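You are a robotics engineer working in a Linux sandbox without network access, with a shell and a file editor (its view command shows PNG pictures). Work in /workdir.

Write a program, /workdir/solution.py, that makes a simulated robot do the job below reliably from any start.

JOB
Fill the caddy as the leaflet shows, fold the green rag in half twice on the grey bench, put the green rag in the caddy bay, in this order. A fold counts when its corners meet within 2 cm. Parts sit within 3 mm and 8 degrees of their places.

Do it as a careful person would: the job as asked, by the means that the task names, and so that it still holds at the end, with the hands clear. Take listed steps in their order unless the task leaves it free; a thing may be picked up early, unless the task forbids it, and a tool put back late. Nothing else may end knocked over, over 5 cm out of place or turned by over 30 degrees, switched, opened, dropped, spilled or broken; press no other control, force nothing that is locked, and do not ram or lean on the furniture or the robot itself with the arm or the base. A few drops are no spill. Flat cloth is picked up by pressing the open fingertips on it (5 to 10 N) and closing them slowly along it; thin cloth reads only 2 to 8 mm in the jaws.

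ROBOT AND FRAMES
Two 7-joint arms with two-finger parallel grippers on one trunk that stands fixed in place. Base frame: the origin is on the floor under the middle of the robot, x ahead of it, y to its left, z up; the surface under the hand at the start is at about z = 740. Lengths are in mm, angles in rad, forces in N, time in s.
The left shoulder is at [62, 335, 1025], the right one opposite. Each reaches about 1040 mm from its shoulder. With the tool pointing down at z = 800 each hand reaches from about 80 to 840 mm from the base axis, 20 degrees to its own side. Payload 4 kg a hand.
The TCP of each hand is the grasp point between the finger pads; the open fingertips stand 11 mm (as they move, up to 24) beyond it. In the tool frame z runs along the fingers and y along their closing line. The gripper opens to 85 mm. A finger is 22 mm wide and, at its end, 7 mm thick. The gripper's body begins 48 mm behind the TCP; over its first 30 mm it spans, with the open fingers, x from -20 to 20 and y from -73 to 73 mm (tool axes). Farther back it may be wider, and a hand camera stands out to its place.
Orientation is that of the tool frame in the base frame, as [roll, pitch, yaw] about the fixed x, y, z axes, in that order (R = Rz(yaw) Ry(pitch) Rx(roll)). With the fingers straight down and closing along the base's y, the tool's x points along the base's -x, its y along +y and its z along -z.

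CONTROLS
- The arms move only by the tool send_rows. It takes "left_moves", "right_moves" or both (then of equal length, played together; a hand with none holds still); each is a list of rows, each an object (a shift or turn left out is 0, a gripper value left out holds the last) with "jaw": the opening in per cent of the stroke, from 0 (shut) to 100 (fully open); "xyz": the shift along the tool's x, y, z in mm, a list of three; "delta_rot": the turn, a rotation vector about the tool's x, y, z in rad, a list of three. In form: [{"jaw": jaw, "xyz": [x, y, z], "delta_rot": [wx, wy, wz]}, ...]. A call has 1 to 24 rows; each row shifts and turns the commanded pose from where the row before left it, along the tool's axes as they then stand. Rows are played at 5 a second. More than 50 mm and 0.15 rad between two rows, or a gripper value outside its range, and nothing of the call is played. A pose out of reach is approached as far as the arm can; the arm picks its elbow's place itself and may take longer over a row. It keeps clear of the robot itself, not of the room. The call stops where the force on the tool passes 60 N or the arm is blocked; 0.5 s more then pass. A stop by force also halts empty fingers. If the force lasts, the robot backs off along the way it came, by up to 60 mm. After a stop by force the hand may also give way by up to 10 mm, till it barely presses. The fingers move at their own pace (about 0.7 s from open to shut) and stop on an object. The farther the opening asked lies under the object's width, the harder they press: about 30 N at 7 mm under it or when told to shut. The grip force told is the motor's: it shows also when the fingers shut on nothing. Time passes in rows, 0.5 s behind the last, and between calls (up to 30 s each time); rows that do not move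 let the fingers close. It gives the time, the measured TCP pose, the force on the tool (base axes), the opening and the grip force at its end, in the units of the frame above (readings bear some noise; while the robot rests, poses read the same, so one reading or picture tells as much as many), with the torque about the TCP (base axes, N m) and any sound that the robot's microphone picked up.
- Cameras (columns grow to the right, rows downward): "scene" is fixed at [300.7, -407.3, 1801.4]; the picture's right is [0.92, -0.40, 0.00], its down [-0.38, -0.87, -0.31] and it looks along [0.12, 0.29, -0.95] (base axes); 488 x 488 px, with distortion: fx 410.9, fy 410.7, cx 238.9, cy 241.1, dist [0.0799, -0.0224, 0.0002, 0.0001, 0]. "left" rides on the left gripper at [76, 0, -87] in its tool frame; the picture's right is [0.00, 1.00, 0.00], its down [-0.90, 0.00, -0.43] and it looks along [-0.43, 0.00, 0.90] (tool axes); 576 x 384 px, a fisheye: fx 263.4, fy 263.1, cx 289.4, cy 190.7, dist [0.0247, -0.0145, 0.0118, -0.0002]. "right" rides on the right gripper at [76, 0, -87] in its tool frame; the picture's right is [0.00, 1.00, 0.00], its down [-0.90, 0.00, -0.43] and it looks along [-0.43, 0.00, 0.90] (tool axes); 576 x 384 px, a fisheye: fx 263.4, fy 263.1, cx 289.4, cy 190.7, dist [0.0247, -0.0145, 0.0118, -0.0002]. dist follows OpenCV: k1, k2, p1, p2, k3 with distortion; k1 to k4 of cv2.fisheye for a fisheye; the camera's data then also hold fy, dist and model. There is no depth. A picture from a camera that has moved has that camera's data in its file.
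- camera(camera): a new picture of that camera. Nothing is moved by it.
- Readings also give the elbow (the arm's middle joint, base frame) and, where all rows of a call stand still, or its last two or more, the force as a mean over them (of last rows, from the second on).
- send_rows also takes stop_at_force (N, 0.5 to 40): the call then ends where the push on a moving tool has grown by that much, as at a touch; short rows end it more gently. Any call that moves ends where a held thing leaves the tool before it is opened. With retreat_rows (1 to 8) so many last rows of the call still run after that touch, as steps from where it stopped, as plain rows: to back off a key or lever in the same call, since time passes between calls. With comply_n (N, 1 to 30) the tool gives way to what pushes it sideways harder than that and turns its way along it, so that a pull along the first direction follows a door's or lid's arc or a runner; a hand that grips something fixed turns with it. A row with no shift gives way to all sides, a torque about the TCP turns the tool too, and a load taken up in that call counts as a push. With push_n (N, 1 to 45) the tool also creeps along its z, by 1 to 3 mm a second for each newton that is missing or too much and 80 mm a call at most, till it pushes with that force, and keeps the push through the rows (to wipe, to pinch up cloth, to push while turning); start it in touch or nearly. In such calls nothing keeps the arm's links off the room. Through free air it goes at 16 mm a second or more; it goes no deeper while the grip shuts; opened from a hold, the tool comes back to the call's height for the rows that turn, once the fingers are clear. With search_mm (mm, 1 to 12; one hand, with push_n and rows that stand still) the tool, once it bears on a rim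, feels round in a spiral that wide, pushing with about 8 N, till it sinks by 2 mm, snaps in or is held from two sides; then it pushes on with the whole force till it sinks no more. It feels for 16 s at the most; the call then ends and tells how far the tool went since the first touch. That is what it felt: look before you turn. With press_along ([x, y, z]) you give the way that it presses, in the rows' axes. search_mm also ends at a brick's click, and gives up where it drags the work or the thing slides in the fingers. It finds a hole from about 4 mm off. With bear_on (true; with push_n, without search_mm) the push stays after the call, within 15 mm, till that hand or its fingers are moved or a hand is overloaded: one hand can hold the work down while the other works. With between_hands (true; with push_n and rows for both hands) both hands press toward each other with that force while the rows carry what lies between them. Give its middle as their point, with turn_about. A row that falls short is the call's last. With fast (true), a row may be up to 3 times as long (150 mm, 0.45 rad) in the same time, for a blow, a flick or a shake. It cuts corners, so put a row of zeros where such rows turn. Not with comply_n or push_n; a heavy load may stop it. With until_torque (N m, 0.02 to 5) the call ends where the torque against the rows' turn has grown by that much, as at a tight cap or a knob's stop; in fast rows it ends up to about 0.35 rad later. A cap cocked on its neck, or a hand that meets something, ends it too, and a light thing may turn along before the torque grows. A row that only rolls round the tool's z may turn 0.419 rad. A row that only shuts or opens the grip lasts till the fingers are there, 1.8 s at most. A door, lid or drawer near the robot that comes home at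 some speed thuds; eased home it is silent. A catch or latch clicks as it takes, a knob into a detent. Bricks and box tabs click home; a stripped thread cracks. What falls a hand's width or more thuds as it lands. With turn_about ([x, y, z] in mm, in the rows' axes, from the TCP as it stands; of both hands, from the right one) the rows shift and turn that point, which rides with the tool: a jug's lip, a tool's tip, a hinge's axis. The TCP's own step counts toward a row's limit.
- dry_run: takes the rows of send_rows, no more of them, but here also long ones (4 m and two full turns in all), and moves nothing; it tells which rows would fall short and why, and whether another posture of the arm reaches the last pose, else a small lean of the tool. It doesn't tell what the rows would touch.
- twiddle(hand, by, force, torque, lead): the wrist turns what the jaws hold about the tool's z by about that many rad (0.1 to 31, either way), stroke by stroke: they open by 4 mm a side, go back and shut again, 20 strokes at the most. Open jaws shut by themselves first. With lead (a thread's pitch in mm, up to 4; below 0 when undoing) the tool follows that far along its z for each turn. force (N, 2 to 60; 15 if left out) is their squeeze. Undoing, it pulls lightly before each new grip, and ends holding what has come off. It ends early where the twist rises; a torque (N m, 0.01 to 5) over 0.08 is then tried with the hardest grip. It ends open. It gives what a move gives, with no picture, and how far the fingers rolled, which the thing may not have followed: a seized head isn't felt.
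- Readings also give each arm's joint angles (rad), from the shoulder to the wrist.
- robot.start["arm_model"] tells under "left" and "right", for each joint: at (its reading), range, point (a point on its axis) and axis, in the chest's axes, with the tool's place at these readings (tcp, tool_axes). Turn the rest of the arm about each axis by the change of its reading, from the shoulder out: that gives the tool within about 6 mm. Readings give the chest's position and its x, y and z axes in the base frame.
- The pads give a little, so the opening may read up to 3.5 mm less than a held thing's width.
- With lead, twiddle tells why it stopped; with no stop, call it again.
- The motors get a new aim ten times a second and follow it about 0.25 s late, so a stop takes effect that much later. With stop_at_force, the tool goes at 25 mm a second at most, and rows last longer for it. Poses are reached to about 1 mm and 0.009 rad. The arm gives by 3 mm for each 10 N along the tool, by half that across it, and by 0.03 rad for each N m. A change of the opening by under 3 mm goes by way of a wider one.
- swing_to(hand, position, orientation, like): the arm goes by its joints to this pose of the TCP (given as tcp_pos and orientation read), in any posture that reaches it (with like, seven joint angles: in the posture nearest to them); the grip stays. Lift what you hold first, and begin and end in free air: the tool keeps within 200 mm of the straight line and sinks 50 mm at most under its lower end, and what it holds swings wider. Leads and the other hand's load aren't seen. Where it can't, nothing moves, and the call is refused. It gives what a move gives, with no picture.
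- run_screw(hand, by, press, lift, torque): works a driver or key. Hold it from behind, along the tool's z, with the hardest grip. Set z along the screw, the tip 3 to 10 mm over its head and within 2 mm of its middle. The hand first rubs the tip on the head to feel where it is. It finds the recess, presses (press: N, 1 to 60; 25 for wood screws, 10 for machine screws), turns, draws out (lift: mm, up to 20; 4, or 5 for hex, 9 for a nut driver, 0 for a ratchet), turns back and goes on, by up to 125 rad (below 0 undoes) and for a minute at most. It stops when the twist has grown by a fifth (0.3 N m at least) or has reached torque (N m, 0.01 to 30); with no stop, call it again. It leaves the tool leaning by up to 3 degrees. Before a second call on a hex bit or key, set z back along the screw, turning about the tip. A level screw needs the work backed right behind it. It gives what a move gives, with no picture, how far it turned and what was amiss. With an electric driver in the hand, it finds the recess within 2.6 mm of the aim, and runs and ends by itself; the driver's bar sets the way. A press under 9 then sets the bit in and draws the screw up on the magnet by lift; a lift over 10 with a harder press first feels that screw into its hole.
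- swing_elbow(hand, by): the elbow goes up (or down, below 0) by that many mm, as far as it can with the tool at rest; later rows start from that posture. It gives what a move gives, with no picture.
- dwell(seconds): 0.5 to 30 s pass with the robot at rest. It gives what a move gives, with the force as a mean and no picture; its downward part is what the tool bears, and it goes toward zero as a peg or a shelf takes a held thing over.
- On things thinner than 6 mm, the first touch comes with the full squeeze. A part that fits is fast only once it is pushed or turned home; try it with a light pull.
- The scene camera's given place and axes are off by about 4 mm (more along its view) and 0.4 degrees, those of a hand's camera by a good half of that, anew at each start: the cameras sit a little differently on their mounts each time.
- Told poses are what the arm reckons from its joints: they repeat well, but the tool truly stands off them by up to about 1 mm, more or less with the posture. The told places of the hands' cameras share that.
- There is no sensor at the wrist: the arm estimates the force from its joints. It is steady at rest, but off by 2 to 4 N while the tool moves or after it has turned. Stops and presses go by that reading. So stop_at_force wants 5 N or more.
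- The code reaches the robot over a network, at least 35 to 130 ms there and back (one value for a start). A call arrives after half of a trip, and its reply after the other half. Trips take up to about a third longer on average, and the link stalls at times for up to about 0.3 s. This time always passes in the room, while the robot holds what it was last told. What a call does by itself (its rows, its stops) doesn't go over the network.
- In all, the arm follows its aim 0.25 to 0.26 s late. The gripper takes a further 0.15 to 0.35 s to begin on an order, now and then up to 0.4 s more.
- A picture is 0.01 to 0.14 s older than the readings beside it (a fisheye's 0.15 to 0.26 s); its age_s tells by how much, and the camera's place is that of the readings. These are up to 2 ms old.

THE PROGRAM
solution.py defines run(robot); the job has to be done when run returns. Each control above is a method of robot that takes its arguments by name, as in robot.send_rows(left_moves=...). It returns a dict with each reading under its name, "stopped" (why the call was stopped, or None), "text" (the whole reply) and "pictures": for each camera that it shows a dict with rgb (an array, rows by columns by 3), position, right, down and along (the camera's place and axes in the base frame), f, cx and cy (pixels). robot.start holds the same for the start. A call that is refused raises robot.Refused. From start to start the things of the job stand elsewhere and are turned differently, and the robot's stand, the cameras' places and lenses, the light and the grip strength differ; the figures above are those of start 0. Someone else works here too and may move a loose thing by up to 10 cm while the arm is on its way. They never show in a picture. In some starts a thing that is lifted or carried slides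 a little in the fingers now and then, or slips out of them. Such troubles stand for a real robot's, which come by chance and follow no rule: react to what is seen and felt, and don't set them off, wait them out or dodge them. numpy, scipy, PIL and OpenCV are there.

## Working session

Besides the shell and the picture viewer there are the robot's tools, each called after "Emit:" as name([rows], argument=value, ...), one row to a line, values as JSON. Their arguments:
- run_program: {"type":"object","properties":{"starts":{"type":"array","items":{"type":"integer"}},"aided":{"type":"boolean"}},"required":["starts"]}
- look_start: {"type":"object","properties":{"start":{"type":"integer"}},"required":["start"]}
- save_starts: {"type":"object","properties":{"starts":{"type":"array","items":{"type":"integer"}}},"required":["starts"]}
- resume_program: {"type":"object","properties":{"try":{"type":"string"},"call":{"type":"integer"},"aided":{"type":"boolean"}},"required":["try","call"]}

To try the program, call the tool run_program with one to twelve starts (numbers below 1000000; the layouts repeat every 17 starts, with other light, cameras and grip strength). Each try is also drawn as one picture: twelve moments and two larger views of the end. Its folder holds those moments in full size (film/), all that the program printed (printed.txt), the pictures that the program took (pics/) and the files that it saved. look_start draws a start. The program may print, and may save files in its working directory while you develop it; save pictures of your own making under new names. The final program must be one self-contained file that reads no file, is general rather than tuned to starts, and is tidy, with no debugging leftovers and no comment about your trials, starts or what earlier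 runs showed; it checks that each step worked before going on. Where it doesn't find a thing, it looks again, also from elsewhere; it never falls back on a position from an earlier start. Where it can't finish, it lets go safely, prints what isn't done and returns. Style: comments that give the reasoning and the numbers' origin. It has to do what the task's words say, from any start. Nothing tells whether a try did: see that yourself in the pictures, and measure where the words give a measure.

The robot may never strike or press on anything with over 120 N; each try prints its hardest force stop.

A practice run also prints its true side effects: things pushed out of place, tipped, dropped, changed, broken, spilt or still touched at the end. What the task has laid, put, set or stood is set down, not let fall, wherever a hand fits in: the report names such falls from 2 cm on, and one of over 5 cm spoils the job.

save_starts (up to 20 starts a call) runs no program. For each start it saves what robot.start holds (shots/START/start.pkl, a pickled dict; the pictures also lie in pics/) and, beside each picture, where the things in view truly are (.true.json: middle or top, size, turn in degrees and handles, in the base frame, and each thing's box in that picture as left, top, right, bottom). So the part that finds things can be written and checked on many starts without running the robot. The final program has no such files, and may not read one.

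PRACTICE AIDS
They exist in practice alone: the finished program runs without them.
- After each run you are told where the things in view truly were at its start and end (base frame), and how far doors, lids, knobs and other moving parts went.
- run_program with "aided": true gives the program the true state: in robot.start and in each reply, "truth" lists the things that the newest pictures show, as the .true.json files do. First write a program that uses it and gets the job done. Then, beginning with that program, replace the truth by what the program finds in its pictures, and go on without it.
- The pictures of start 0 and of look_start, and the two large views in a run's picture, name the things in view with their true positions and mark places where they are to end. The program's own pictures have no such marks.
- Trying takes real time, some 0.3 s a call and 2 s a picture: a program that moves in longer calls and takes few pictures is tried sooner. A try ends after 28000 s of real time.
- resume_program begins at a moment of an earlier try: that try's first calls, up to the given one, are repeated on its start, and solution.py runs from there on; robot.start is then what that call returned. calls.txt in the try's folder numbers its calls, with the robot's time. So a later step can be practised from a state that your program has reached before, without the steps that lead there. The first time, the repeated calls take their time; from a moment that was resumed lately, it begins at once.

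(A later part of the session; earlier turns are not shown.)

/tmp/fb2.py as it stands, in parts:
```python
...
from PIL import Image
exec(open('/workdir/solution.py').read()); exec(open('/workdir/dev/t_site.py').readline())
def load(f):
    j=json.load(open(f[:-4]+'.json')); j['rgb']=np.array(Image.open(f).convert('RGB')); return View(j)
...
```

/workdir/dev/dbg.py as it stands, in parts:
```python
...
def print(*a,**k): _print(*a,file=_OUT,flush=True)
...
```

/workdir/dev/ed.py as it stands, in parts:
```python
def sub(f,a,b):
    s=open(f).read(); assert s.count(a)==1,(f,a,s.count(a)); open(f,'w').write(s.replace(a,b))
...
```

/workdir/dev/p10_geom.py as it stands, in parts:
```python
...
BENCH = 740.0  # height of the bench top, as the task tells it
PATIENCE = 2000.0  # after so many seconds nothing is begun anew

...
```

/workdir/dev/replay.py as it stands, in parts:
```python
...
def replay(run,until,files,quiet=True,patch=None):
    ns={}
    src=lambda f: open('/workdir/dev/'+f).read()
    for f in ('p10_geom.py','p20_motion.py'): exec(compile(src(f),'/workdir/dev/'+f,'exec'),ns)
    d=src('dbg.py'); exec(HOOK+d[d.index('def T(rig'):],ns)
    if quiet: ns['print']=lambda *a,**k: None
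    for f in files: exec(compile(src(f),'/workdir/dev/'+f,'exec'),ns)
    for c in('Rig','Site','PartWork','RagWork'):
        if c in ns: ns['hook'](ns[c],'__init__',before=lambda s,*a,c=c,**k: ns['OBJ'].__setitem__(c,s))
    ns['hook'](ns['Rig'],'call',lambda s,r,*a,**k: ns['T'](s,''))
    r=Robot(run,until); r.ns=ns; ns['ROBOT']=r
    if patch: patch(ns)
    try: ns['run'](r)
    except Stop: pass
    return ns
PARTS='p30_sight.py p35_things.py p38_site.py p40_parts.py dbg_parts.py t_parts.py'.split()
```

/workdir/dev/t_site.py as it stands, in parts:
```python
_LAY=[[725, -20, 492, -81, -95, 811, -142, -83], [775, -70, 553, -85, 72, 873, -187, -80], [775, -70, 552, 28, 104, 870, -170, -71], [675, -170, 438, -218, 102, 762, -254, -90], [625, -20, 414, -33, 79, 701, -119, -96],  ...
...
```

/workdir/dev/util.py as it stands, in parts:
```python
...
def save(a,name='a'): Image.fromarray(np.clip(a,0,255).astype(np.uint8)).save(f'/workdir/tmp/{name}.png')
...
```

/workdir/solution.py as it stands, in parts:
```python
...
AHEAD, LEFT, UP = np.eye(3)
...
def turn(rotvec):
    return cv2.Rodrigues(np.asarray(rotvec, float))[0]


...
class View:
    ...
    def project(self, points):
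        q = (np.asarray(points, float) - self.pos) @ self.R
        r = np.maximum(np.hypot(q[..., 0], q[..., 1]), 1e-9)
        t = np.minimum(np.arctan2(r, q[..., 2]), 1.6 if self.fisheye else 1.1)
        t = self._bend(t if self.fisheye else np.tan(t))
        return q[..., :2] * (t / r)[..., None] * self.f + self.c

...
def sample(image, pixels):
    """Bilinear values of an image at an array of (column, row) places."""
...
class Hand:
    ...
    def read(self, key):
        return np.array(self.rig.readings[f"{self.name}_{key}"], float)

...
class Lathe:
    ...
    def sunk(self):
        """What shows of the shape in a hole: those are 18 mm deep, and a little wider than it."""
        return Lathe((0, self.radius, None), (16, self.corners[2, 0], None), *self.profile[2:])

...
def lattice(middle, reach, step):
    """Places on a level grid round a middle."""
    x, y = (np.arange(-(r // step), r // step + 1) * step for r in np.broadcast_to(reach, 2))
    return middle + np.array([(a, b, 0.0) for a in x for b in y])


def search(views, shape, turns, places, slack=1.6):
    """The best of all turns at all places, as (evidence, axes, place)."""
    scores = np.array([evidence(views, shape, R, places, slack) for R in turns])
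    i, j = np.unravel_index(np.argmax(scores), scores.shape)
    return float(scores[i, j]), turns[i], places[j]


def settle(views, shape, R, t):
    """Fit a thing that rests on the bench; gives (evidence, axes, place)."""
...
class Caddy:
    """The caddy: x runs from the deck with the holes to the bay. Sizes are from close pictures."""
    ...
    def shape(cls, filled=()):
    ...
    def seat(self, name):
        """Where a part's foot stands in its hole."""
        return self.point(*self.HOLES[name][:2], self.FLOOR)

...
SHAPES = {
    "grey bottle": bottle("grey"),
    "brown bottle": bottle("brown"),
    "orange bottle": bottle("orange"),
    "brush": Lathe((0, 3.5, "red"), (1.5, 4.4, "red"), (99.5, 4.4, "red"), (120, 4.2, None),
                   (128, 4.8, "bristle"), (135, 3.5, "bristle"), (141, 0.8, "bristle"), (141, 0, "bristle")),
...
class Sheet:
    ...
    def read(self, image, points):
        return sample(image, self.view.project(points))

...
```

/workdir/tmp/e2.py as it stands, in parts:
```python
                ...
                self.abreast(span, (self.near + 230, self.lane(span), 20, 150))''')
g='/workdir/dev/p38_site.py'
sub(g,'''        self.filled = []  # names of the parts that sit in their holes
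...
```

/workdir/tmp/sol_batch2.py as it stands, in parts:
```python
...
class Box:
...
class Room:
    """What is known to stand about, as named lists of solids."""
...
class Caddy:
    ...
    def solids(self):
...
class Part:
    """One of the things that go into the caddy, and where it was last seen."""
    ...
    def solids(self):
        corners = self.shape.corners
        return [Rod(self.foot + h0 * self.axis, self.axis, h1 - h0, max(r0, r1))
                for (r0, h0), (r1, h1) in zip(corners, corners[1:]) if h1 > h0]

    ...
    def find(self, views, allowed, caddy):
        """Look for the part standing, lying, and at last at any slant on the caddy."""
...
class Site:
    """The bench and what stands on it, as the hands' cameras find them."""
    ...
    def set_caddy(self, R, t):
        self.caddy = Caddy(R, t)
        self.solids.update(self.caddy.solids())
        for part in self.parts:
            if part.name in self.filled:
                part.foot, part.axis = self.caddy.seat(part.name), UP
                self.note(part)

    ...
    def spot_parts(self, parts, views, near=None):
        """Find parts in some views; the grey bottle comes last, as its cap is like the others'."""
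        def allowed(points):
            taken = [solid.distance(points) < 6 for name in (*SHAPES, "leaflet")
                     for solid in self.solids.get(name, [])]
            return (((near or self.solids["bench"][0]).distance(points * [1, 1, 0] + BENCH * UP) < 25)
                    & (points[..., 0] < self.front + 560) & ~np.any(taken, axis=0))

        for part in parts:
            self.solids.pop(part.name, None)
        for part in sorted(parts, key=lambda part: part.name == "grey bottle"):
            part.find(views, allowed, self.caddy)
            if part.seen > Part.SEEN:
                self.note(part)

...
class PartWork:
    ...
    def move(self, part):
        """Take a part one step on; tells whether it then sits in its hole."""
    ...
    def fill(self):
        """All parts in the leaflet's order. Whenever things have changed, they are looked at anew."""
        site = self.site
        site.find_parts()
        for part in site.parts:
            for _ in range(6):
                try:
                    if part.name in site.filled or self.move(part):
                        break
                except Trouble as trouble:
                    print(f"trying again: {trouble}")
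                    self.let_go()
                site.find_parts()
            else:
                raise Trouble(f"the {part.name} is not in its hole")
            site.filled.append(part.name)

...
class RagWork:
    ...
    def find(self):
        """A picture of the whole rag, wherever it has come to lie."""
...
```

Emit:
run_program(starts=[125,127,129,130,131,133,135,146,147,149], aided=false)

```text
start 125: the program ran to its end; ended at 1190 s after 540 calls; force stops 0; side effects: none; picture: runs/063_start125/film.png
truly, at the start (base frame, mm): paint caddy middle [551.0, -119.0, 757.0], turned -97.0 degrees; orange dropper bottle middle [419.0, -465.0, 779.0], turned 145.0 degrees; brown dropper bottle middle [411.0, -411.0, 779.0], turned 22.0 degrees; grey dropper bottle middle [505.0, -520.0, 787.0], turned -104.0 degrees; yellow pigment jar middle [585.0, -365.0, 769.0], turned 100.0 degrees; white rinsing cup middle [637.0, -498.0, 768.0], turned -93.0 degrees; red stippling brush middle [519.0, -432.0, 818.0], turned -94.0 degrees; green rag middle [518.0, 212.0, 764.0], its own corners [[528.0, 262.0, 741.0], [433.0, 227.0, 743.0], [498.0, 240.0, 809.0], [627.0, 235.0, 741.0]], 24% lying open; grey bench top [775.0, -70.0, 740.0], turned -90.0 degrees; caddy bay top [543.0, -180.0, 746.0], turned -97.0 degrees; bottle board middle [524.0, -433.0, 753.0], turned -94.0 degrees
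truly, at the end (base frame, mm): paint caddy middle [551.0, -119.0, 757.0], turned -97.0 degrees; orange dropper bottle middle [502.0, 25.0, 785.0], turned 10.0 degrees; brown dropper bottle middle [568.0, 17.0, 785.0], turned -114.0 degrees; grey dropper bottle middle [634.0, 9.0, 785.0], turned 107.0 degrees; yellow pigment jar middle [513.0, -35.0, 767.0], turned 55.0 degrees; white rinsing cup middle [608.0, -47.0, 774.0], turned -18.0 degrees; red stippling brush middle [554.0, -62.0, 816.0], turned -94.0 degrees; green rag middle [535.0, -175.0, 750.0], its own corners [[470.0, -97.0, 748.0], [479.0, -97.0, 749.0], [482.0, -100.0, 747.0], [475.0, -99.0, 751.0]], 27% lying open; grey bench top [775.0, -70.0, 740.0], turned -90.0 degrees; caddy bay top [543.0, -180.0, 746.0], turned -97.0 degrees; bottle board middle [524.0, -433.0, 753.0], turned -94.0 degrees
trying again: the cup is not where it was
trying again: in the bay the rag's corners do not meet
done

start 127: the program ran to its end; ended at 1124 s after 519 calls; force stops 0; side effects: none; picture: runs/063_start127/film.png
truly, at the start (base frame, mm): paint caddy middle [524.0, -154.0, 757.0], turned 66.0 degrees; orange dropper bottle middle [616.0, -393.0, 779.0], turned -40.0 degrees; brown dropper bottle middle [591.0, -543.0, 779.0], turned -94.0 degrees; grey dropper bottle middle [652.0, -539.0, 779.0], turned 78.0 degrees; yellow pigment jar middle [547.0, -405.0, 769.0], turned -11.0 degrees; white rinsing cup middle [428.0, -530.0, 774.0], turned 101.0 degrees; red stippling brush middle [499.0, -489.0, 818.0], turned -90.0 degrees; green rag middle [505.0, 169.0, 763.0], its own corners [[521.0, 202.0, 741.0], [424.0, 175.0, 741.0], [454.0, 184.0, 781.0], [629.0, 207.0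, 741.0]], 20% lying open; grey bench top [775.0, -120.0, 740.0], turned -90.0 degrees; caddy bay top [550.0, -98.0, 746.0], turned 66.0 degrees; bottle board middle [504.0, -489.0, 753.0], turned -90.0 degrees; paint caddy leaflet middle [852.0, -236.0, 873.0], turned -95.0 degrees
truly, at the end (base frame, mm): paint caddy middle [524.0, -154.0, 757.0], turned 66.0 degrees; orange dropper bottle middle [528.0, -305.0, 785.0], turned 109.0 degrees; brown dropper bottle middle [468.0, -279.0, 785.0], turned 56.0 degrees; grey dropper bottle middle [409.0, -252.0, 785.0], turned -26.0 degrees; yellow pigment jar middle [536.0, -245.0, 767.0], turned -132.0 degrees; white rinsing cup middle [449.0, -205.0, 774.0], turned -2.0 degrees; red stippling brush middle [505.0, -206.0, 816.0], turned -91.0 degrees; green rag middle [554.0, -92.0, 750.0], its own corners [[521.0, -4.0, 749.0], [523.0, -8.0, 747.0], [525.0, 4.0, 756.0], [522.0, 6.0, 750.0]], 27% lying open; grey bench top [775.0, -120.0, 740.0], turned -90.0 degrees; caddy bay top [550.0, -98.0, 746.0], turned 66.0 degrees; bottle board middle [504.0, -488.0, 753.0], turned -91.0 degrees
done

start 129: the program ran to its end; ended at 1300 s after 599 calls; force stops 0; side effects: none; picture: runs/063_start129/film.png
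truly, at the start (base frame, mm): paint caddy middle [469.0, -215.0, 757.0], turned -79.0 degrees; orange dropper bottle middle [382.0, -634.0, 787.0], turned -115.0 degrees; brown dropper bottle middle [538.0, -566.0, 779.0], turned 158.0 degrees; grey dropper bottle middle [296.0, -470.0, 779.0], turned 39.0 degrees; yellow pigment jar middle [440.0, -551.0, 769.0], turned 130.0 degrees; white rinsing cup middle [345.0, -707.0, 772.0], turned -6.0 degrees; red stippling brush middle [416.0, -593.0, 818.0], turned -93.0 degrees; green rag middle [450.0, 39.0, 764.0], its own corners [[456.0, 72.0, 741.0], [363.0, 25.0, 741.0], [389.0, 52.0, 790.0], [538.0, 79.0, 741.0]], 19% lying open; grey bench top [675.0, -220.0, 740.0], turned -90.0 degrees; caddy bay top [481.0, -276.0, 746.0], turned -79.0 degrees; bottle board middle [421.0, -593.0, 753.0], turned -93.0 degrees; paint caddy leaflet middle [762.0, -331.0, 873.0], turned -86.0 degrees
truly, at the end (base frame, mm): paint caddy middle [469.0, -215.0, 757.0], turned -79.0 degrees; orange dropper bottle middle [379.0, -94.0, 785.0], turned -48.0 degrees; brown dropper bottle middle [444.0, -81.0, 785.0], turned -22.0 degrees; grey dropper bottle middle [509.0, -69.0, 785.0], turned 54.0 degrees; yellow pigment jar middle [408.0, -148.0, 767.0], turned -140.0 degrees; white rinsing cup middle [502.0, -130.0, 774.0], turned -17.0 degrees; red stippling brush middle [455.0, -161.0, 816.0], turned -93.0 degrees; green rag middle [476.0, -274.0, 751.0], its own corners [[394.0, -218.0, 753.0], [398.0, -227.0, 747.0], [392.0, -226.0, 749.0], [389.0, -219.0, 751.0]], 27% lying open; grey bench top [675.0, -220.0, 740.0], turned -90.0 degrees; caddy bay top [481.0, -276.0, 746.0], turned -79.0 degrees; paint caddy leaflet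 middle [762.0, -331.0, 873.0], turned -86.0 degrees; bottle board middle [421.0, -593.0, 753.0], turned -93.0 degrees
trying again: the rag is slipping
done

start 130: the program ran to its end; ended at 2013 s after 908 calls; force stops 0; side effects: none; picture: runs/063_start130/film.png
truly, at the start (base frame, mm): paint caddy middle [535.0, -97.0, 757.0], turned -99.0 degrees; orange dropper bottle middle [681.0, -437.0, 779.0], turned 11.0 degrees; brown dropper bottle middle [653.0, -518.0, 779.0], turned 106.0 degrees; grey dropper bottle middle [386.0, -511.0, 779.0], turned 7.0 degrees; yellow pigment jar middle [423.0, -411.0, 761.0], turned 65.0 degrees; white rinsing cup middle [413.0, -589.0, 768.0], turned 54.0 degrees; red stippling brush middle [537.0, -488.0, 818.0], turned -87.0 degrees; green rag middle [552.0, 155.0, 762.0], its own corners [[527.0, 211.0, 759.0], [487.0, 166.0, 741.0], [561.0, 141.0, 794.0], [658.0, 171.0, 741.0]], 24% lying open; caddy bay top [525.0, -158.0, 746.0], turned -99.0 degrees; bottle board middle [542.0, -488.0, 753.0], turned -87.0 degrees
truly, at the end (base frame, mm): paint caddy middle [535.0, -96.0, 757.0], turned -99.0 degrees; orange dropper bottle middle [491.0, 50.0, 785.0], turned 11.0 degrees; brown dropper bottle middle [557.0, 39.0, 785.0], turned 107.0 degrees; grey dropper bottle middle [622.0, 28.0, 785.0], turned -143.0 degrees; yellow pigment jar middle [501.0, -12.0, 767.0], turned 140.0 degrees; white rinsing cup middle [594.0, -25.0, 774.0], turned -111.0 degrees; red stippling brush middle [540.0, -40.0, 816.0], turned -87.0 degrees; green rag middle [521.0, -161.0, 752.0], its own corners [[466.0, -87.0, 747.0], [468.0, -80.0, 759.0], [450.0, -81.0, 755.0], [459.0, -88.0, 748.0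]], 26% lying open; grey bench top [775.0, -120.0, 740.0], turned -90.0 degrees; caddy bay top [525.0, -157.0, 746.0], turned -99.0 degrees; bottle board middle [542.0, -488.0, 753.0], turned -87.0 degrees
trying again: the rag is not in view
trying again: the rag is slipping
trying again: the first fold's corners do not meet
trying again: the first fold's corners do not meet
trying again: the first fold's corners do not meet
trying again: in the bay the rag measures 156 by 152 mm
not done, as the rag could not be spread: fold the rag twice and put it in the bay; check the filled caddy

start 131: the program ran to its end; ended at 807 s after 413 calls; force stops 0; side effects: none; picture: runs/063_start131/film.png
truly, at the start (base frame, mm): paint caddy middle [489.0, -94.0, 757.0], turned 72.0 degrees; orange dropper bottle middle [444.0, -558.0, 779.0], turned -46.0 degrees; brown dropper bottle middle [427.0, -359.0, 787.0], turned 166.0 degrees; grey dropper bottle middle [579.0, -421.0, 752.0], turned -98.0 degrees; yellow pigment jar middle [354.0, -342.0, 761.0], turned -113.0 degrees; white rinsing cup middle [654.0, -600.0, 768.0], turned 24.0 degrees; red stippling brush middle [469.0, -410.0, 818.0], turned -94.0 degrees; green rag middle [503.0, 232.0, 765.0], its own corners [[511.0, 268.0, 762.0], [406.0, 253.0, 744.0], [456.0, 277.0, 788.0], [608.0, 265.0, 741.0]], 21% lying open; caddy bay top [508.0, -35.0, 746.0], turned 72.0 degrees; bottle board middle [474.0, -410.0, 753.0], turned -94.0 degrees; paint caddy leaflet middle [779.0, -157.0, 873.0], turned -92.0 degrees
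truly, at the end (base frame, mm): paint caddy middle [489.0, -94.0, 757.0], turned 72.0 degrees; orange dropper bottle middle [511.0, -244.0, 785.0], turned -106.0 degrees; brown dropper bottle middle [448.0, -223.0, 785.0], turned -43.0 degrees; grey dropper bottle middle [384.0, -204.0, 785.0], turned 129.0 degrees; yellow pigment jar middle [511.0, -184.0, 767.0], turned 158.0 degrees; white rinsing cup middle [421.0, -154.0, 774.0], turned -157.0 degrees; red stippling brush middle [476.0, -149.0, 816.0], turned 12.0 degrees; green rag middle [490.0, -29.0, 751.0], its own corners [[446.0, 61.0, 754.0], [443.0, 61.0, 749.0], [441.0, 53.0, 749.0], [448.0, 51.0, 747.0]], 27% lying open; grey bench top [725.0, -70.0, 740.0], turned -90.0 degrees; caddy bay top [508.0, -35.0, 746.0], turned 72.0 degrees; bottle board middle [474.0, -410.0, 753.0], turned -94.0 degrees; paint caddy leaflet middle [779.0, -157.0, 873.0], turned -92.0 degrees
trying again: the grey bottle or the caddy is not where it was
trying again: stopped in row 17 (right hand): the held thing left the tool; the commanded pose is now the measured one
done

start 133: the program ran to its end; ended at 1480 s after 723 calls; force stops 0; side effects: none; picture: runs/063_start133/film.png
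truly, at the start (base frame, mm): paint caddy middle [512.0, -195.0, 757.0], turned -91.0 degrees; orange dropper bottle middle [613.0, -445.0, 779.0], turned 31.0 degrees; brown dropper bottle middle [634.0, -731.0, 779.0], turned 31.0 degrees; grey dropper bottle middle [658.0, -603.0, 779.0], turned -88.0 degrees; yellow pigment jar middle [422.0, -460.0, 761.0], turned -178.0 degrees; white rinsing cup middle [503.0, -712.0, 768.0], turned -146.0 degrees; red stippling brush middle [510.0, -535.0, 818.0], turned -90.0 degrees; green rag middle [501.0, 127.0, 763.0], its own corners [[530.0, 159.0, 741.0], [412.0, 129.0, 741.0], [480.0, 184.0, 763.0], [598.0, 123.0, 741.0]], 21% lying open; grey bench top [775.0, -170.0, 740.0], turned -90.0 degrees; caddy bay top [511.0, -257.0, 746.0], turned -91.0 degrees; bottle board middle [515.0, -535.0, 753.0], turned -90.0 degrees
truly, at the end (base frame, mm): paint caddy middle [512.0, -195.0, 757.0], turned -91.0 degrees; orange dropper bottle middle [447.0, -58.0, 785.0], turned -148.0 degrees; brown dropper bottle middle [571.0, 53.0, 753.0], turned 31.0 degrees; grey dropper bottle middle [579.0, -60.0, 785.0], turned -92.0 degrees; yellow pigment jar middle [466.0, -117.0, 767.0], turned -104.0 degrees; white rinsing cup middle [561.0, -117.0, 774.0], turned 19.0 degrees; red stippling brush middle [508.0, -139.0, 816.0], turned -92.0 degrees; green rag middle [503.0, -249.0, 750.0], its own corners [[430.0, -183.0, 749.0], [438.0, -175.0, 749.0], [445.0, -172.0, 747.0], [434.0, -181.0, 754.0]], 26% lying open; grey bench top [775.0, -170.0, 740.0], turned -90.0 degrees; caddy bay top [511.0, -257.0, 746.0], turned -91.0 degrees; bottle board middle [515.0, -535.0, 753.0], turned -90.0 degrees
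trying again: the brown bottle or the caddy is not where it was
trying again: the orange bottle is not in view
trying again: the orange bottle is not where it was
trying again: the orange bottle is not where it was
trying again: the orange bottle is not where it was
trying again: the orange bottle is not where it was
trying again: the orange bottle is not where it was
trying again: the orange bottle is not in its hole
trying again: the orange bottle is not in view
trying again: the orange bottle is not in view
done

start 135: the program ran to its end; ended at 2044 s after 927 calls; force stops 0; side effects: none; picture: runs/063_start135/film.png
truly, at the start (base frame, mm): paint caddy middle [547.0, -159.0, 757.0], turned -97.0 degrees; orange dropper bottle middle [576.0, -569.0, 787.0], turned 160.0 degrees; brown dropper bottle middle [667.0, -427.0, 779.0], turned 165.0 degrees; grey dropper bottle middle [424.0, -454.0, 779.0], turned -42.0 degrees; yellow pigment jar middle [401.0, -384.0, 761.0], turned 25.0 degrees; white rinsing cup middle [407.0, -533.0, 768.0], turned 120.0 degrees; red stippling brush middle [525.0, -473.0, 818.0], turned -95.0 degrees; green rag middle [552.0, 158.0, 764.0], its own corners [[588.0, 192.0, 741.0], [449.0, 188.0, 771.0], [495.0, 206.0, 770.0], [658.0, 164.0, 741.0]], 23% lying open; grey bench top [775.0, -120.0, 740.0], turned -90.0 degrees; caddy bay top [540.0, -221.0, 746.0], turned -97.0 degrees; bottle board middle [530.0, -474.0, 753.0], turned -95.0 degrees; paint caddy leaflet middle [853.0, -209.0, 873.0], turned -107.0 degrees
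truly, at the end (base frame, mm): paint caddy middle [547.0, -159.0, 757.0], turned -97.0 degrees; orange dropper bottle middle [497.0, -16.0, 785.0], turned 160.0 degrees; brown dropper bottle middle [563.0, -24.0, 785.0], turned 165.0 degrees; grey dropper bottle middle [628.0, -32.0, 785.0], turned 79.0 degrees; yellow pigment jar middle [508.0, -77.0, 767.0], turned 85.0 degrees; white rinsing cup middle [604.0, -87.0, 774.0], turned -15.0 degrees; red stippling brush middle [550.0, -102.0, 816.0], turned -94.0 degrees; green rag middle [575.0, 246.0, 741.0], its own corners [[439.0, 94.0, 743.0], [663.0, 104.0, 756.0], [656.0, 391.0, 755.0], [429.0, 390.0, 741.0]], 90% lying open; grey bench top [775.0, -120.0, 740.0], turned -90.0 degrees; caddy bay top [540.0, -221.0, 746.0], turned -97.0 degrees; bottle board middle [530.0, -474.0, 753.0], turned -95.0 degrees
trying again: the rag slipped
trying again: the first fold's corners do not meet
trying again: the rag is not in view
trying again: the rag is not in view
not done, as the rag could not be spread: fold the rag twice and put it in the bay; check the filled caddy

start 146: the program ran to its end; ended at 683 s after 385 calls; force stops 0; side effects: none; picture: runs/063_start146/film.png
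truly, at the start (base frame, mm): paint caddy middle [469.0, -215.0, 757.0], turned -79.0 degrees; orange dropper bottle middle [382.0, -634.0, 787.0], turned -115.0 degrees; brown dropper bottle middle [538.0, -566.0, 779.0], turned 158.0 degrees; grey dropper bottle middle [296.0, -470.0, 779.0], turned 39.0 degrees; yellow pigment jar middle [440.0, -551.0, 769.0], turned 130.0 degrees; white rinsing cup middle [345.0, -707.0, 772.0], turned -6.0 degrees; red stippling brush middle [416.0, -593.0, 818.0], turned -93.0 degrees; green rag middle [450.0, 39.0, 764.0], its own corners [[456.0, 72.0, 741.0], [363.0, 25.0, 741.0], [389.0, 52.0, 790.0], [538.0, 79.0, 741.0]], 19% lying open; grey bench top [675.0, -220.0, 740.0], turned -90.0 degrees; caddy bay top [481.0, -276.0, 746.0], turned -79.0 degrees; bottle board middle [421.0, -594.0, 753.0], turned -93.0 degrees; paint caddy leaflet middle [762.0, -332.0, 873.0], turned -86.0 degrees
truly, at the end (base frame, mm): paint caddy middle [469.0, -215.0, 757.0], turned -79.0 degrees; orange dropper bottle middle [379.0, -94.0, 785.0], turned -46.0 degrees; brown dropper bottle middle [445.0, -82.0, 785.0], turned -22.0 degrees; grey dropper bottle middle [509.0, -69.0, 785.0], turned 54.0 degrees; yellow pigment jar middle [648.0, -382.0, 758.0], turned -148.0 degrees; white rinsing cup middle [501.0, -130.0, 774.0], turned -22.0 degrees; red stippling brush middle [455.0, -161.0, 816.0], turned -93.0 degrees; green rag middle [450.0, 39.0, 764.0], its own corners [[456.0, 72.0, 741.0], [363.0, 25.0, 741.0], [389.0, 52.0, 790.0], [538.0, 79.0, 741.0]], 19% lying open; grey bench top [675.0, -220.0, 740.0], turned -90.0 degrees; caddy bay top [481.0, -276.0, 746.0], turned -79.0 degrees; paint caddy leaflet middle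 [762.0, -332.0, 873.0], turned -86.0 degrees
trying again: stopped in row 10 (right hand): the held thing left the tool; the commanded pose is now the measured one
trying again: the hand finds no room to move the jar
trying again: the hand finds no room to move the jar
trying again: the hand finds no room to move the jar
trying again: the hand finds no room to move the jar
trying again: the hand finds no room to move the jar
trying again: the jar is not in its hole
trying again: the hand finds no room to move the jar
trying again: the hand finds no room to move the jar
trying again: the hand finds no room to move the jar
trying again: the hand finds no room to move the jar
trying again: the hand finds no room to move the jar
trying again: the hand finds no room to move the jar
not done, as the jar is not in its hole: fill the caddy; fold the rag twice and put it in the bay; check the filled caddy

start 147: the program ran to its end; ended at 1462 s after 678 calls; force stops 0; side effects: none; picture: runs/063_start147/film.png
truly, at the start (base frame, mm): paint caddy middle [535.0, -97.0, 757.0], turned -99.0 degrees; orange dropper bottle middle [681.0, -437.0, 779.0], turned 11.0 degrees; brown dropper bottle middle [653.0, -518.0, 779.0], turned 106.0 degrees; grey dropper bottle middle [386.0, -511.0, 779.0], turned 7.0 degrees; yellow pigment jar middle [423.0, -411.0, 761.0], turned 65.0 degrees; white rinsing cup middle [413.0, -589.0, 768.0], turned 54.0 degrees; red stippling brush middle [537.0, -488.0, 818.0], turned -87.0 degrees; green rag middle [552.0, 155.0, 762.0], its own corners [[527.0, 211.0, 759.0], [487.0, 166.0, 741.0], [561.0, 141.0, 794.0], [658.0, 171.0, 741.0]], 24% lying open; caddy bay top [525.0, -158.0, 746.0], turned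 -99.0 degrees; bottle board middle [542.0, -488.0, 753.0], turned -87.0 degrees; paint caddy leaflet middle [825.0, -234.0, 873.0], turned -91.0 degrees
truly, at the end (base frame, mm): paint caddy middle [535.0, -97.0, 757.0], turned -99.0 degrees; orange dropper bottle middle [492.0, 47.0, 785.0], turned 20.0 degrees; brown dropper bottle middle [558.0, 38.0, 785.0], turned 107.0 degrees; grey dropper bottle middle [622.0, 26.0, 785.0], turned 156.0 degrees; yellow pigment jar middle [500.0, -12.0, 767.0], turned 129.0 degrees; white rinsing cup middle [596.0, -28.0, 774.0], turned -96.0 degrees; red stippling brush middle [540.0, -41.0, 816.0], turned -87.0 degrees; green rag middle [516.0, -150.0, 750.0], its own corners [[457.0, -75.0, 747.0], [464.0, -74.0, 747.0], [463.0, -67.0, 752.0], [457.0, -67.0, 749.0]], 27% lying open; grey bench top [775.0, -120.0, 740.0], turned -90.0 degrees; caddy bay top [525.0, -158.0, 746.0], turned -99.0 degrees; bottle board middle [542.0, -488.0, 753.0], turned -87.0 degrees
trying again: stopped in row 11 (right hand): the held thing left the tool; the commanded pose is now the measured one
trying again: the jar is not where it was
trying again: the rag slipped
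trying again: the rag slipped
trying again: the rag is slipping
done

start 149: the program ran to its end; ended at 832 s after 396 calls; force stops 0; side effects: none; picture: runs/063_start149/film.png
truly, at the start (base frame, mm): paint caddy middle [386.0, -133.0, 757.0], turned 111.0 degrees; orange dropper bottle middle [480.0, -621.0, 779.0], turned -28.0 degrees; brown dropper bottle middle [489.0, -397.0, 779.0], turned -45.0 degrees; grey dropper bottle middle [247.0, -416.0, 779.0], turned -87.0 degrees; yellow pigment jar middle [370.0, -505.0, 769.0], turned -92.0 degrees; white rinsing cup middle [522.0, -494.0, 768.0], turned 79.0 degrees; red stippling brush middle [350.0, -447.0, 818.0], turned -94.0 degrees; green rag middle [415.0, 176.0, 764.0], its own corners [[432.0, 210.0, 741.0], [338.0, 187.0, 741.0], [344.0, 195.0, 778.0], [511.0, 211.0, 741.0]], 19% lying open; grey bench top [625.0, -70.0, 740.0], turned -90.0 degrees; caddy bay top [364.0, -74.0, 746.0], turned 111.0 degrees; paint caddy leaflet middle [710.0, -179.0, 873.0], turned -76.0 degrees; bottle board middle [355.0, -448.0, 753.0], turned -94.0 degrees
truly, at the end (base frame, mm): paint caddy middle [386.0, -133.0, 757.0], turned 111.0 degrees; orange dropper bottle middle [495.0, -237.0, 785.0], turned 48.0 degrees; brown dropper bottle middle [433.0, -260.0, 785.0], turned -30.0 degrees; grey dropper bottle middle [371.0, -284.0, 785.0], turned -42.0 degrees; yellow pigment jar middle [458.0, -188.0, 767.0], turned -167.0 degrees; white rinsing cup middle [368.0, -223.0, 774.0], turned 64.0 degrees; red stippling brush middle [409.0, -184.0, 816.0], turned -19.0 degrees; green rag middle [351.0, -72.0, 752.0], its own corners [[261.0, -32.0, 755.0], [272.0,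 -35.0, 747.0], [261.0, -28.0, 748.0], [257.0, -36.0, 748.0]], 27% lying open; grey bench top [625.0, -70.0, 740.0], turned -90.0 degrees; caddy bay top [364.0, -74.0, 746.0], turned 111.0 degrees; bottle board middle [355.0, -448.0, 753.0], turned -94.0 degrees; paint caddy leaflet middle [710.0, -179.0, 873.0], turned -76.0 degrees
done
```

```bash
cd /workdir; ls runs/063_start133/pics/*right.png | sed 's/.*\///;s/_right.png//' | sort -n | tr '\n' ' '; python3 - <<'E'
from PIL import Image,ImageDraw
import glob
fs=sorted(glob.glob('/workdir/runs/063_start133/pics/*right.png'),key=lambda f:int(f.split('/')[-1].split('_')[0]))
sel=fs[12:40]+fs[-2:]
m=Image.new('RGB',(1728,960))
for i,f in enumerate(sel):
    im=Image.open(f).crop((60,0,516,304)).resize((288,192)); ImageDraw.Draw(im).text((4,4),f.split('/')[-1][:4],fill='red'); m.paste(im,(i%6*288,i//6*192))
m.save('/tmp/m.png')
E
sed -n '/^SHAPES\|^class Shape/,/^def board_shape/p' solution.py | head -5; sed -n '/^class Part:/,/^# ---/p' solution.py
```

```text
000 011 015 018 022 025 029 034 057 061 064 068 072 084 094 099 112 116 119 122 126 129 133 136 140 144 147 150 155 159 164 167 170 173 177 180 185 188 191 202 212 215 218 221 225 228 233 237 244 247 250 253 257 260 264 271 274 277 280 284 287 292 299 302 305 308 311 315 319 325 328 332 335 338 341 346 352 355 358 361 365 368 373 376 379 382 386 389 393 396 399 402 406 409 412 415 418 423 426 429 432 435 438 442 445 448 451 454 457 460 464 467 470 473 476 479 482 486 489 493 496 499 502 505 508 512 515 518 521 524 527 530 546 549 552 555 558 568 578 582 593 602 605 618 627 631 641 649 664 688 770 773 777 SHAPES = {
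    "grey bottle": bottle("grey"),
    "brown bottle": bottle("brown"),
    "orange bottle": bottle("orange"),
    "brush": Lathe((0, 3.5, "red"), (1.5, 4.4, "red"), (99.5, 4.4, "red"), (120, 4.2, None),
class Part:
    """One of the things that go into the caddy, and where it was last seen."""

    BOARD = 8.0  # some stand on the bottle board, which is so thick
    SEEN, SURE = 0.33, 0.45  # evidence; chance likenesses on the bench stay under 0.3

    def __init__(self, name):
        self.name, self.shape = name, SHAPES[name]
        self.seen, self.foot, self.axis = 0.0, None, UP

    middle = property(lambda self: self.foot + self.axis * self.shape.height / 2)
    tilt = property(lambda self: float(np.arccos(np.clip(self.axis[2], -1, 1))))

    def solids(self):
        corners = self.shape.corners
        return [Rod(self.foot + h0 * self.axis, self.axis, h1 - h0, max(r0, r1))
                for (r0, h0), (r1, h1) in zip(corners, corners[1:]) if h1 > h0]

    def leads(self, views, allowed):
        """Lines of sight to patches of the part's paints, with each paint's height on the part."""
        heights = (self.shape.corners[1:, 1] + self.shape.corners[:-1, 1]) / 2
        for view, paint in itertools.product(views, set(self.shape.paints) - {None, PAINT["grey"], PAINT["label"]}):
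            height = np.median(heights[np.equal(self.shape.paints, paint)])
            like = np.exp(-np.nan_to_num(unlikeness(view)[paint], nan=9) ** 2 / 3)
            size = 263 * min(self.shape.radius, 10) / (view.pos[2] - BENCH) / 2
            patch = cv2.GaussianBlur(like, (0, 0), size) - cv2.GaussianBlur(like, (0, 0), 5 * size)
            rows, columns = np.nonzero((patch == ndimage.maximum_filter(patch, 15)) & (patch > 0.08))
            pixels = np.column_stack([columns, rows])[np.argsort(-patch[rows, columns])]
            for pixel in pixels[allowed(view.on_plane(pixels, BENCH + height))][:6]:
                yield view, pixel, height

    def outline(self, axis):
        """What shows of the loose part: the brush is upright only in a socket."""
        return self.shape.sunk() if self.name == "brush" and axis[2] > 0.9 else self.shape

    def refine(self, views, foot, R, spread, reaches=(5, 3.5, 2.5, 2), shape=None):
        """Fit the part near a pose; gives (evidence, foot, axis).

        `spread` is how far its middle may be off along the axes R, and turned about the first two.
        """
        half, shape = self.shape.height / 2, shape or self.outline(R[:, 2])

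        def pose(x):
            axes = R @ turn([x[3], x[4], 0])
            return axes, foot + R @ (x[:3] + half * UP) - half * axes[:, 2]

        axes, place = pose(fit(views, shape, pose, np.array(spread), reaches))
        return float(evidence(views, shape, axes, place)[0]), place, axes[:, 2]

    def best_fit(self, views, allowed, axes, ground):
        """The best fit of the part along any of these axes, on a ground of about that height."""
        finds, tried = [], []
        for (view, pixel, height), axis in itertools.product(self.leads(views, allowed), axes):
            rest = ground + self.shape.radius * norm(axis[:2])
            foot = view.on_plane(pixel, rest + height * axis[2]) - height * axis
            if all(norm(foot - p) > 9 or axis is not u for p, u in tried):
                tried.append((foot, axis))
                finds.append(search(views, self.outline(axis), [axes_along(axis)], lattice(foot, 18, 3), 2))
        fits = [self.refine(views, t, R, [6, 6, 6, 0.15, 0.15])
                for _, R, t in sorted(finds, key=lambda find: -find[0])[:4]]
        return max([(0.0, None, UP)] + [f for f in fits if allowed(f[1])], key=lambda f: f[0])

    def find(self, views, allowed, caddy):
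        """Look for the part standing, lying, and at last at any slant on the caddy."""
        def on_caddy(points):
            return allowed(points) & (np.abs((points - caddy.t) @ caddy.R)[..., :2] < [170, 110]).all(-1)

        lying = list(spokes(np.arange(14) * np.pi / 7))
        slanted = [unit(way + UP) for way in lying[::2]]
        best = (0.0, None, UP)
        if self.foot is not None and allowed(self.foot):
            best = self.refine(views, self.foot, axes_along(self.axis), [6, 6, 6, 0.15, 0.15])
        for where, axes, ground in ((allowed, [UP], 4), (allowed, lying, 4),
                                    (on_caddy, [UP] + slanted + lying, Caddy.DECK)):
            # A lying jar or cup can pass for a slanted one, so only an upright find ends it early.
            if best[0] < self.SURE or (axes is lying and best[2][2] < 0.994):
                best = max(best, self.best_fit(views, where, axes, BENCH + ground), key=lambda f: f[0])
        self.seen, self.foot, self.axis = best
        if self.foot is not None and self.tilt < 0.11 and self.foot[2] < BENCH + 2 * self.BOARD:
            level = BENCH + self.BOARD * (self.foot[2] > BENCH + self.BOARD / 2)
            self.foot, self.axis = at_height(self.middle, level), UP


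# ---------------------------------------------------------------- the site
```

View /tmp/m.png

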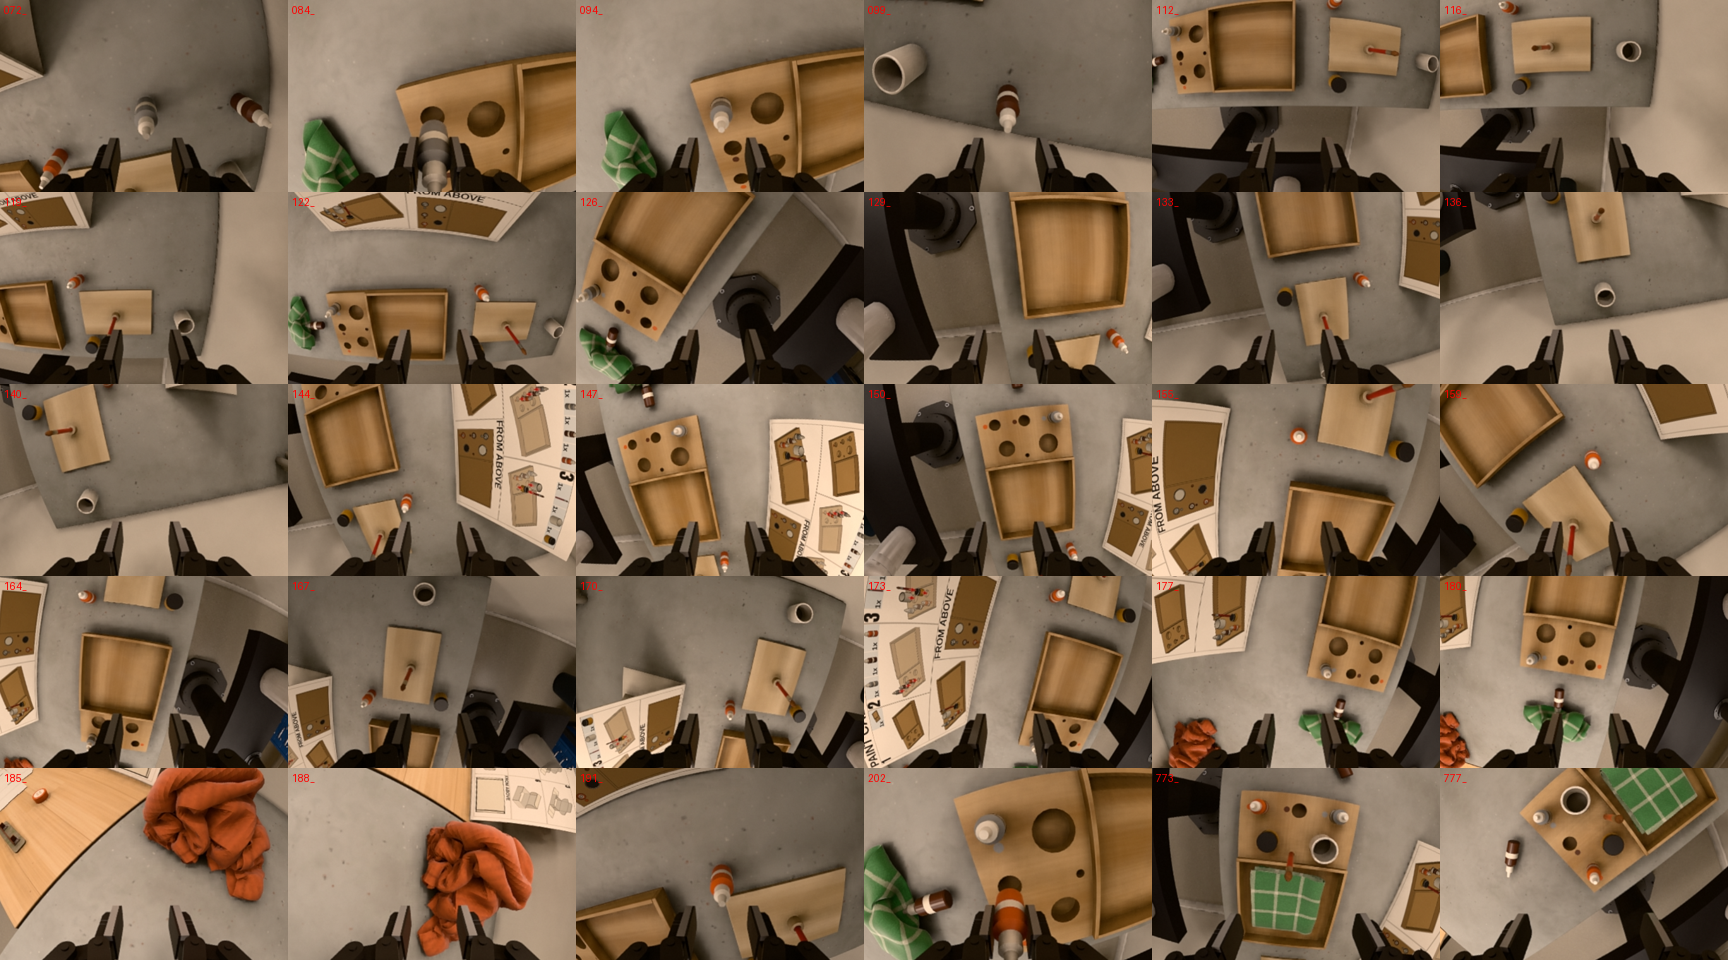

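```bash
cd /workdir; cat > /tmp/se.py <<'E'
exec(open('/tmp/fb2.py').read().split("if __name__")[0])
import types
for d in sorted(glob.glob('runs/06[23]_*'))[int(sys.argv[1])::2]:
    k=int(d.split('start')[1])
    if k in(112,130,135,146): continue
    l=_LAY[k%17]; fs=sorted(glob.glob(d+'/pics/*right.png'),key=lambda f:int(f.split('/')[-1].split('_')[0]))
    for f in fs[-3:] if k==133 else fs[-1:]:
        v=load(f); _,R,t=settle([v],Caddy.shape(list(SHAPES)),turn(UP*np.radians(l[4])),np.array([l[2],l[3],740.])); c=Caddy(R,t); o=[]
        for n in SHAPES:
            places=np.vstack([lattice(c.seat(n)+z*UP,2,1) for z in(-1.5,0,1.5)])
            o.append(round(float(search([v],SHAPES[n].sunk(),[np.eye(3)],places,2)[0]),2))
        cap=[round(float(np.median(sample(v.tone,v.project(lattice(c.seat(n)+66*UP,2,1)))[:,0])),2) for n in list(SHAPES)[:3]]
        print(k,f[-14:-10],o,cap,flush=True)
E
export OMP_NUM_THREADS=1; (timeout 40 python3 /tmp/se.py 0 & timeout 40 python3 /tmp/se.py 1; wait) | sort; grep -n "def bottle" -A8 solution.py
```

```text
102 /429 [0.72, 0.75, 0.46, 0.78, 0.92, 0.68] [0.01, 0.02, 0.04]
103 /359 [0.73, 0.66, 0.67, 0.61, 0.86, 0.87] [0.04, 0.03, 0.03]
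104 1103 [0.65, 0.67, 0.64, 0.68, 0.86, 0.86] [0.04, 0.02, 0.02]
105 /455 [0.68, 0.7, 0.67, 0.62, 0.86, 0.86] [0.04, 0.03, 0.03]
106 /443 [0.76, 0.68, 0.69, 0.6, 0.86, 0.87] [0.03, 0.03, 0.03]
107 /417 [0.7, 0.66, 0.64, 0.64, 0.84, 0.86] [0.04, 0.03, 0.02]
109 /628 [0.65, 0.67, 0.67, 0.42, 0.84, 0.87] [0.04, 0.04, 0.03]
111 /581 [0.66, 0.65, 0.65, 0.56, 0.89, 0.86] [0.04, 0.03, 0.0]
115 /573 [0.72, 0.71, 0.66, 0.63, 0.8, 0.86] [0.04, 0.03, 0.03]
117 /455 [0.67, 0.75, 0.67, 0.66, 0.9, 0.68] [0.02, -0.01, 0.0]
125 /593 [0.73, 0.77, 0.47, 0.67, 0.92, 0.69] [0.02, 0.02, 0.04]
127 /572 [0.58, 0.64, 0.68, 0.46, 0.86, 0.86] [0.04, 0.03, 0.03]
129 /653 [0.72, 0.72, 0.43, 0.74, 0.93, 0.65] [0.02, 0.02, 0.05]
131 /459 [0.69, 0.64, 0.69, 0.56, 0.87, 0.86] [0.04, 0.03, 0.03]
133 /770 [0.68, 0.15, 0.59, 0.8, 0.93, 0.7] [0.03, 0.17, 0.05]
133 /773 [0.73, 0.18, 0.7, 0.67, 0.93, 0.73] [0.03, 0.16, 0.04]
133 /777 [0.73, 0.12, 0.52, 0.63, 0.92, 0.73] [0.04, 0.2, 0.04]
147 /736 [0.73, 0.72, 0.56, 0.64, 0.87, 0.69] [-0.01, 0.01, 0.03]
149 /443 [0.72, 0.71, 0.66, 0.68, 0.86, 0.86] [0.03, 0.03, 0.03]
900:def bottle(paint):
901-    return Lathe((0, 11, paint), (1.5, 12.5, paint), (21.7, 12.5, paint), (32, 12.5, "label"),
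902-                 (47, 12.5, paint), (52, 8, paint), (65, 8, "white"), (65, 4, "white"), (78, 3, "white"),
903-                 (78, 0, "white"))
904-
905-
906-# In the leaflet's order: step 2 is the bottles, step 3 the rest.
907-SHAPES = {
908-    "grey bottle": bottle("grey"),
```

```bash
cd /workdir/dev; python3 - <<'E'
from ed import *
f='p40_parts.py'
sub(f,'''        for part in site.parts:
            for _ in range(6):
                try:
                    if part.name in site.filled or self.move(part):''','''        for part in [part for part in site.parts if part.name not in site.filled]:
            for _ in range(6):
                try:
                    if self.move(part):''')
f='p38_site.py'
sub(f,'''        for part in sorted(parts, key=lambda part: part.name == "grey bottle"):
''','''        # Brown and orange can pass for one another, so the one that shows better is placed first.
        alike = [part for part in parts if part.name in ("brown bottle", "orange bottle")]
        if len(alike) == 2:
            for part in alike:
                part.find(views, allowed, self.caddy)
            parts = sorted(alike, key=lambda part: -part.seen) + [part for part in parts if part not in alike]
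        for part in sorted(parts, key=lambda part: part.name == "grey bottle"):
''')
sub('p10_geom.py','PATIENCE = 2000.0  # after so many seconds nothing is begun anew','PATIENCE = 5400.0  # s; spreading the rag is a matter of chance, but after 90 minutes it is given up')
E
cat p10_geom.py p20_motion.py p30_sight.py p35_things.py p38_site.py p40_parts.py p50_rag.py p60_run.py > /tmp/new.py
cd ..; cat > /tmp/sp.py <<'E'
import sys
src=sys.argv[1]
exec(open('/tmp/fb2.py').read().split("if __name__")[0].replace('/workdir/solution.py',src))
import types,time
def site_for(k):
    l=_LAY[k%17]; rig=types.SimpleNamespace(room=Room(),hands=[]); s=Site(rig); s.front,s.left,s.wall=l[0]-415,l[1]+620,l[1]-620
    s.solids['bench']=[Box([l[0],l[1],700],[830,1240,40])]; s.set_caddy(turn(UP*np.radians(l[4])),np.array([l[2],l[3],740.])); return s
def show(s): return ' '.join(f"{p.name[:3]} {p.seen:.2f} {None if p.foot is None else p.middle[:2].round().astype(int).tolist()}" for p in s.parts)
for k in (133,125,131,149):
    s=site_for(k); d=f'runs/063_start{k}'
    fs=sorted(glob.glob(d+'/pics/*right.png'),key=lambda f:int(f.split('/')[-1].split('_')[0]))
    s.spot_parts(s.parts,[load(f) for f in fs[8:12]]); print(src[-8:],k,show(s),flush=True)
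    if k==133:
        s.filled=['grey bottle']; s.set_caddy(s.caddy.R,s.caddy.t); s.parts[1].foot=None
        s.spot_parts(s.parts[1:],[load(f'{d}/pics/{n}_right.png') for n in (112,116,119,122)]); print(src[-8:],k,'after drop',show(s),flush=True)
        for ns_ in ((133,136,140,144,147,150),(164,167,170,173,177,180)):
            miss=[p for p in s.parts[1:] if p.seen<=Part.SEEN]
            for p in miss: p.foot=None
            if miss: s.spot_parts(miss,[load(f'{d}/pics/{n}_right.png') for n in ns_]); print(src[-8:],k,'next look',show(s),flush=True)
E
export OMP_NUM_THREADS=1; (timeout 75 python3 /tmp/sp.py /tmp/new.py & timeout 75 python3 /tmp/sp.py /workdir/tmp/sol_batch2.py; wait) 2>&1 | sort -s -k2,2
```

```text
p/new.py 125 gre 0.62 [503, -517] bro 0.60 [409, -409] ora 0.80 [417, -463] bru 0.80 [517, -430] cup 0.76 [635, -495] jar 0.81 [583, -362]
atch2.py 125 gre 0.62 [503, -517] bro 0.62 [409, -409] ora 0.80 [417, -462] bru 0.80 [517, -430] cup 0.76 [635, -495] jar 0.81 [583, -362]
p/new.py 131 gre 0.47 [581, -420] bro 0.62 [428, -359] ora 0.77 [446, -558] bru 0.76 [471, -410] cup 0.80 [656, -599] jar 0.55 [355, -341]
atch2.py 131 gre 0.47 [581, -420] bro 0.61 [428, -359] ora 0.79 [446, -558] bru 0.76 [471, -410] cup 0.80 [656, -599] jar 0.55 [355, -341]
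atch2.py 133 gre 0.48 [660, -601] bro 0.74 [636, -730] ora 0.79 [615, -444] bru 0.76 [512, -534] cup 0.84 [505, -712] jar 0.46 [425, -459]
p/new.py 133 gre 0.48 [660, -601] bro 0.73 [636, -730] ora 0.78 [615, -444] bru 0.76 [512, -534] cup 0.84 [505, -712] jar 0.46 [425, -459]
p/new.py 133 after drop gre 0.48 [580, -60] bro 0.49 [513, 35] ora 0.79 [615, -444] bru 0.76 [512, -534] cup 0.83 [505, -712] jar 0.67 [424, -459]
atch2.py 133 after drop gre 0.48 [580, -60] bro 0.48 [615, -444] ora 0.22 [398, -263] bru 0.76 [512, -534] cup 0.83 [505, -712] jar 0.67 [424, -459]
atch2.py 133 next look gre 0.48 [580, -60] bro 0.48 [615, -444] ora 0.26 [818, -133] bru 0.76 [512, -534] cup 0.83 [505, -712] jar 0.67 [424, -459]
atch2.py 133 next look gre 0.48 [580, -60] bro 0.48 [615, -444] ora 0.22 [774, -277] bru 0.76 [512, -534] cup 0.83 [505, -712] jar 0.67 [424, -459]
p/new.py 149 gre 0.46 [245, -415] bro 0.72 [487, -396] ora 0.79 [477, -621] bru 0.80 [348, -447] cup 0.80 [520, -494] jar 0.81 [367, -505]
atch2.py 149 gre 0.46 [245, -415] bro 0.72 [487, -396] ora 0.79 [478, -621] bru 0.80 [348, -447] cup 0.80 [520, -494] jar 0.81 [367, -505]
```

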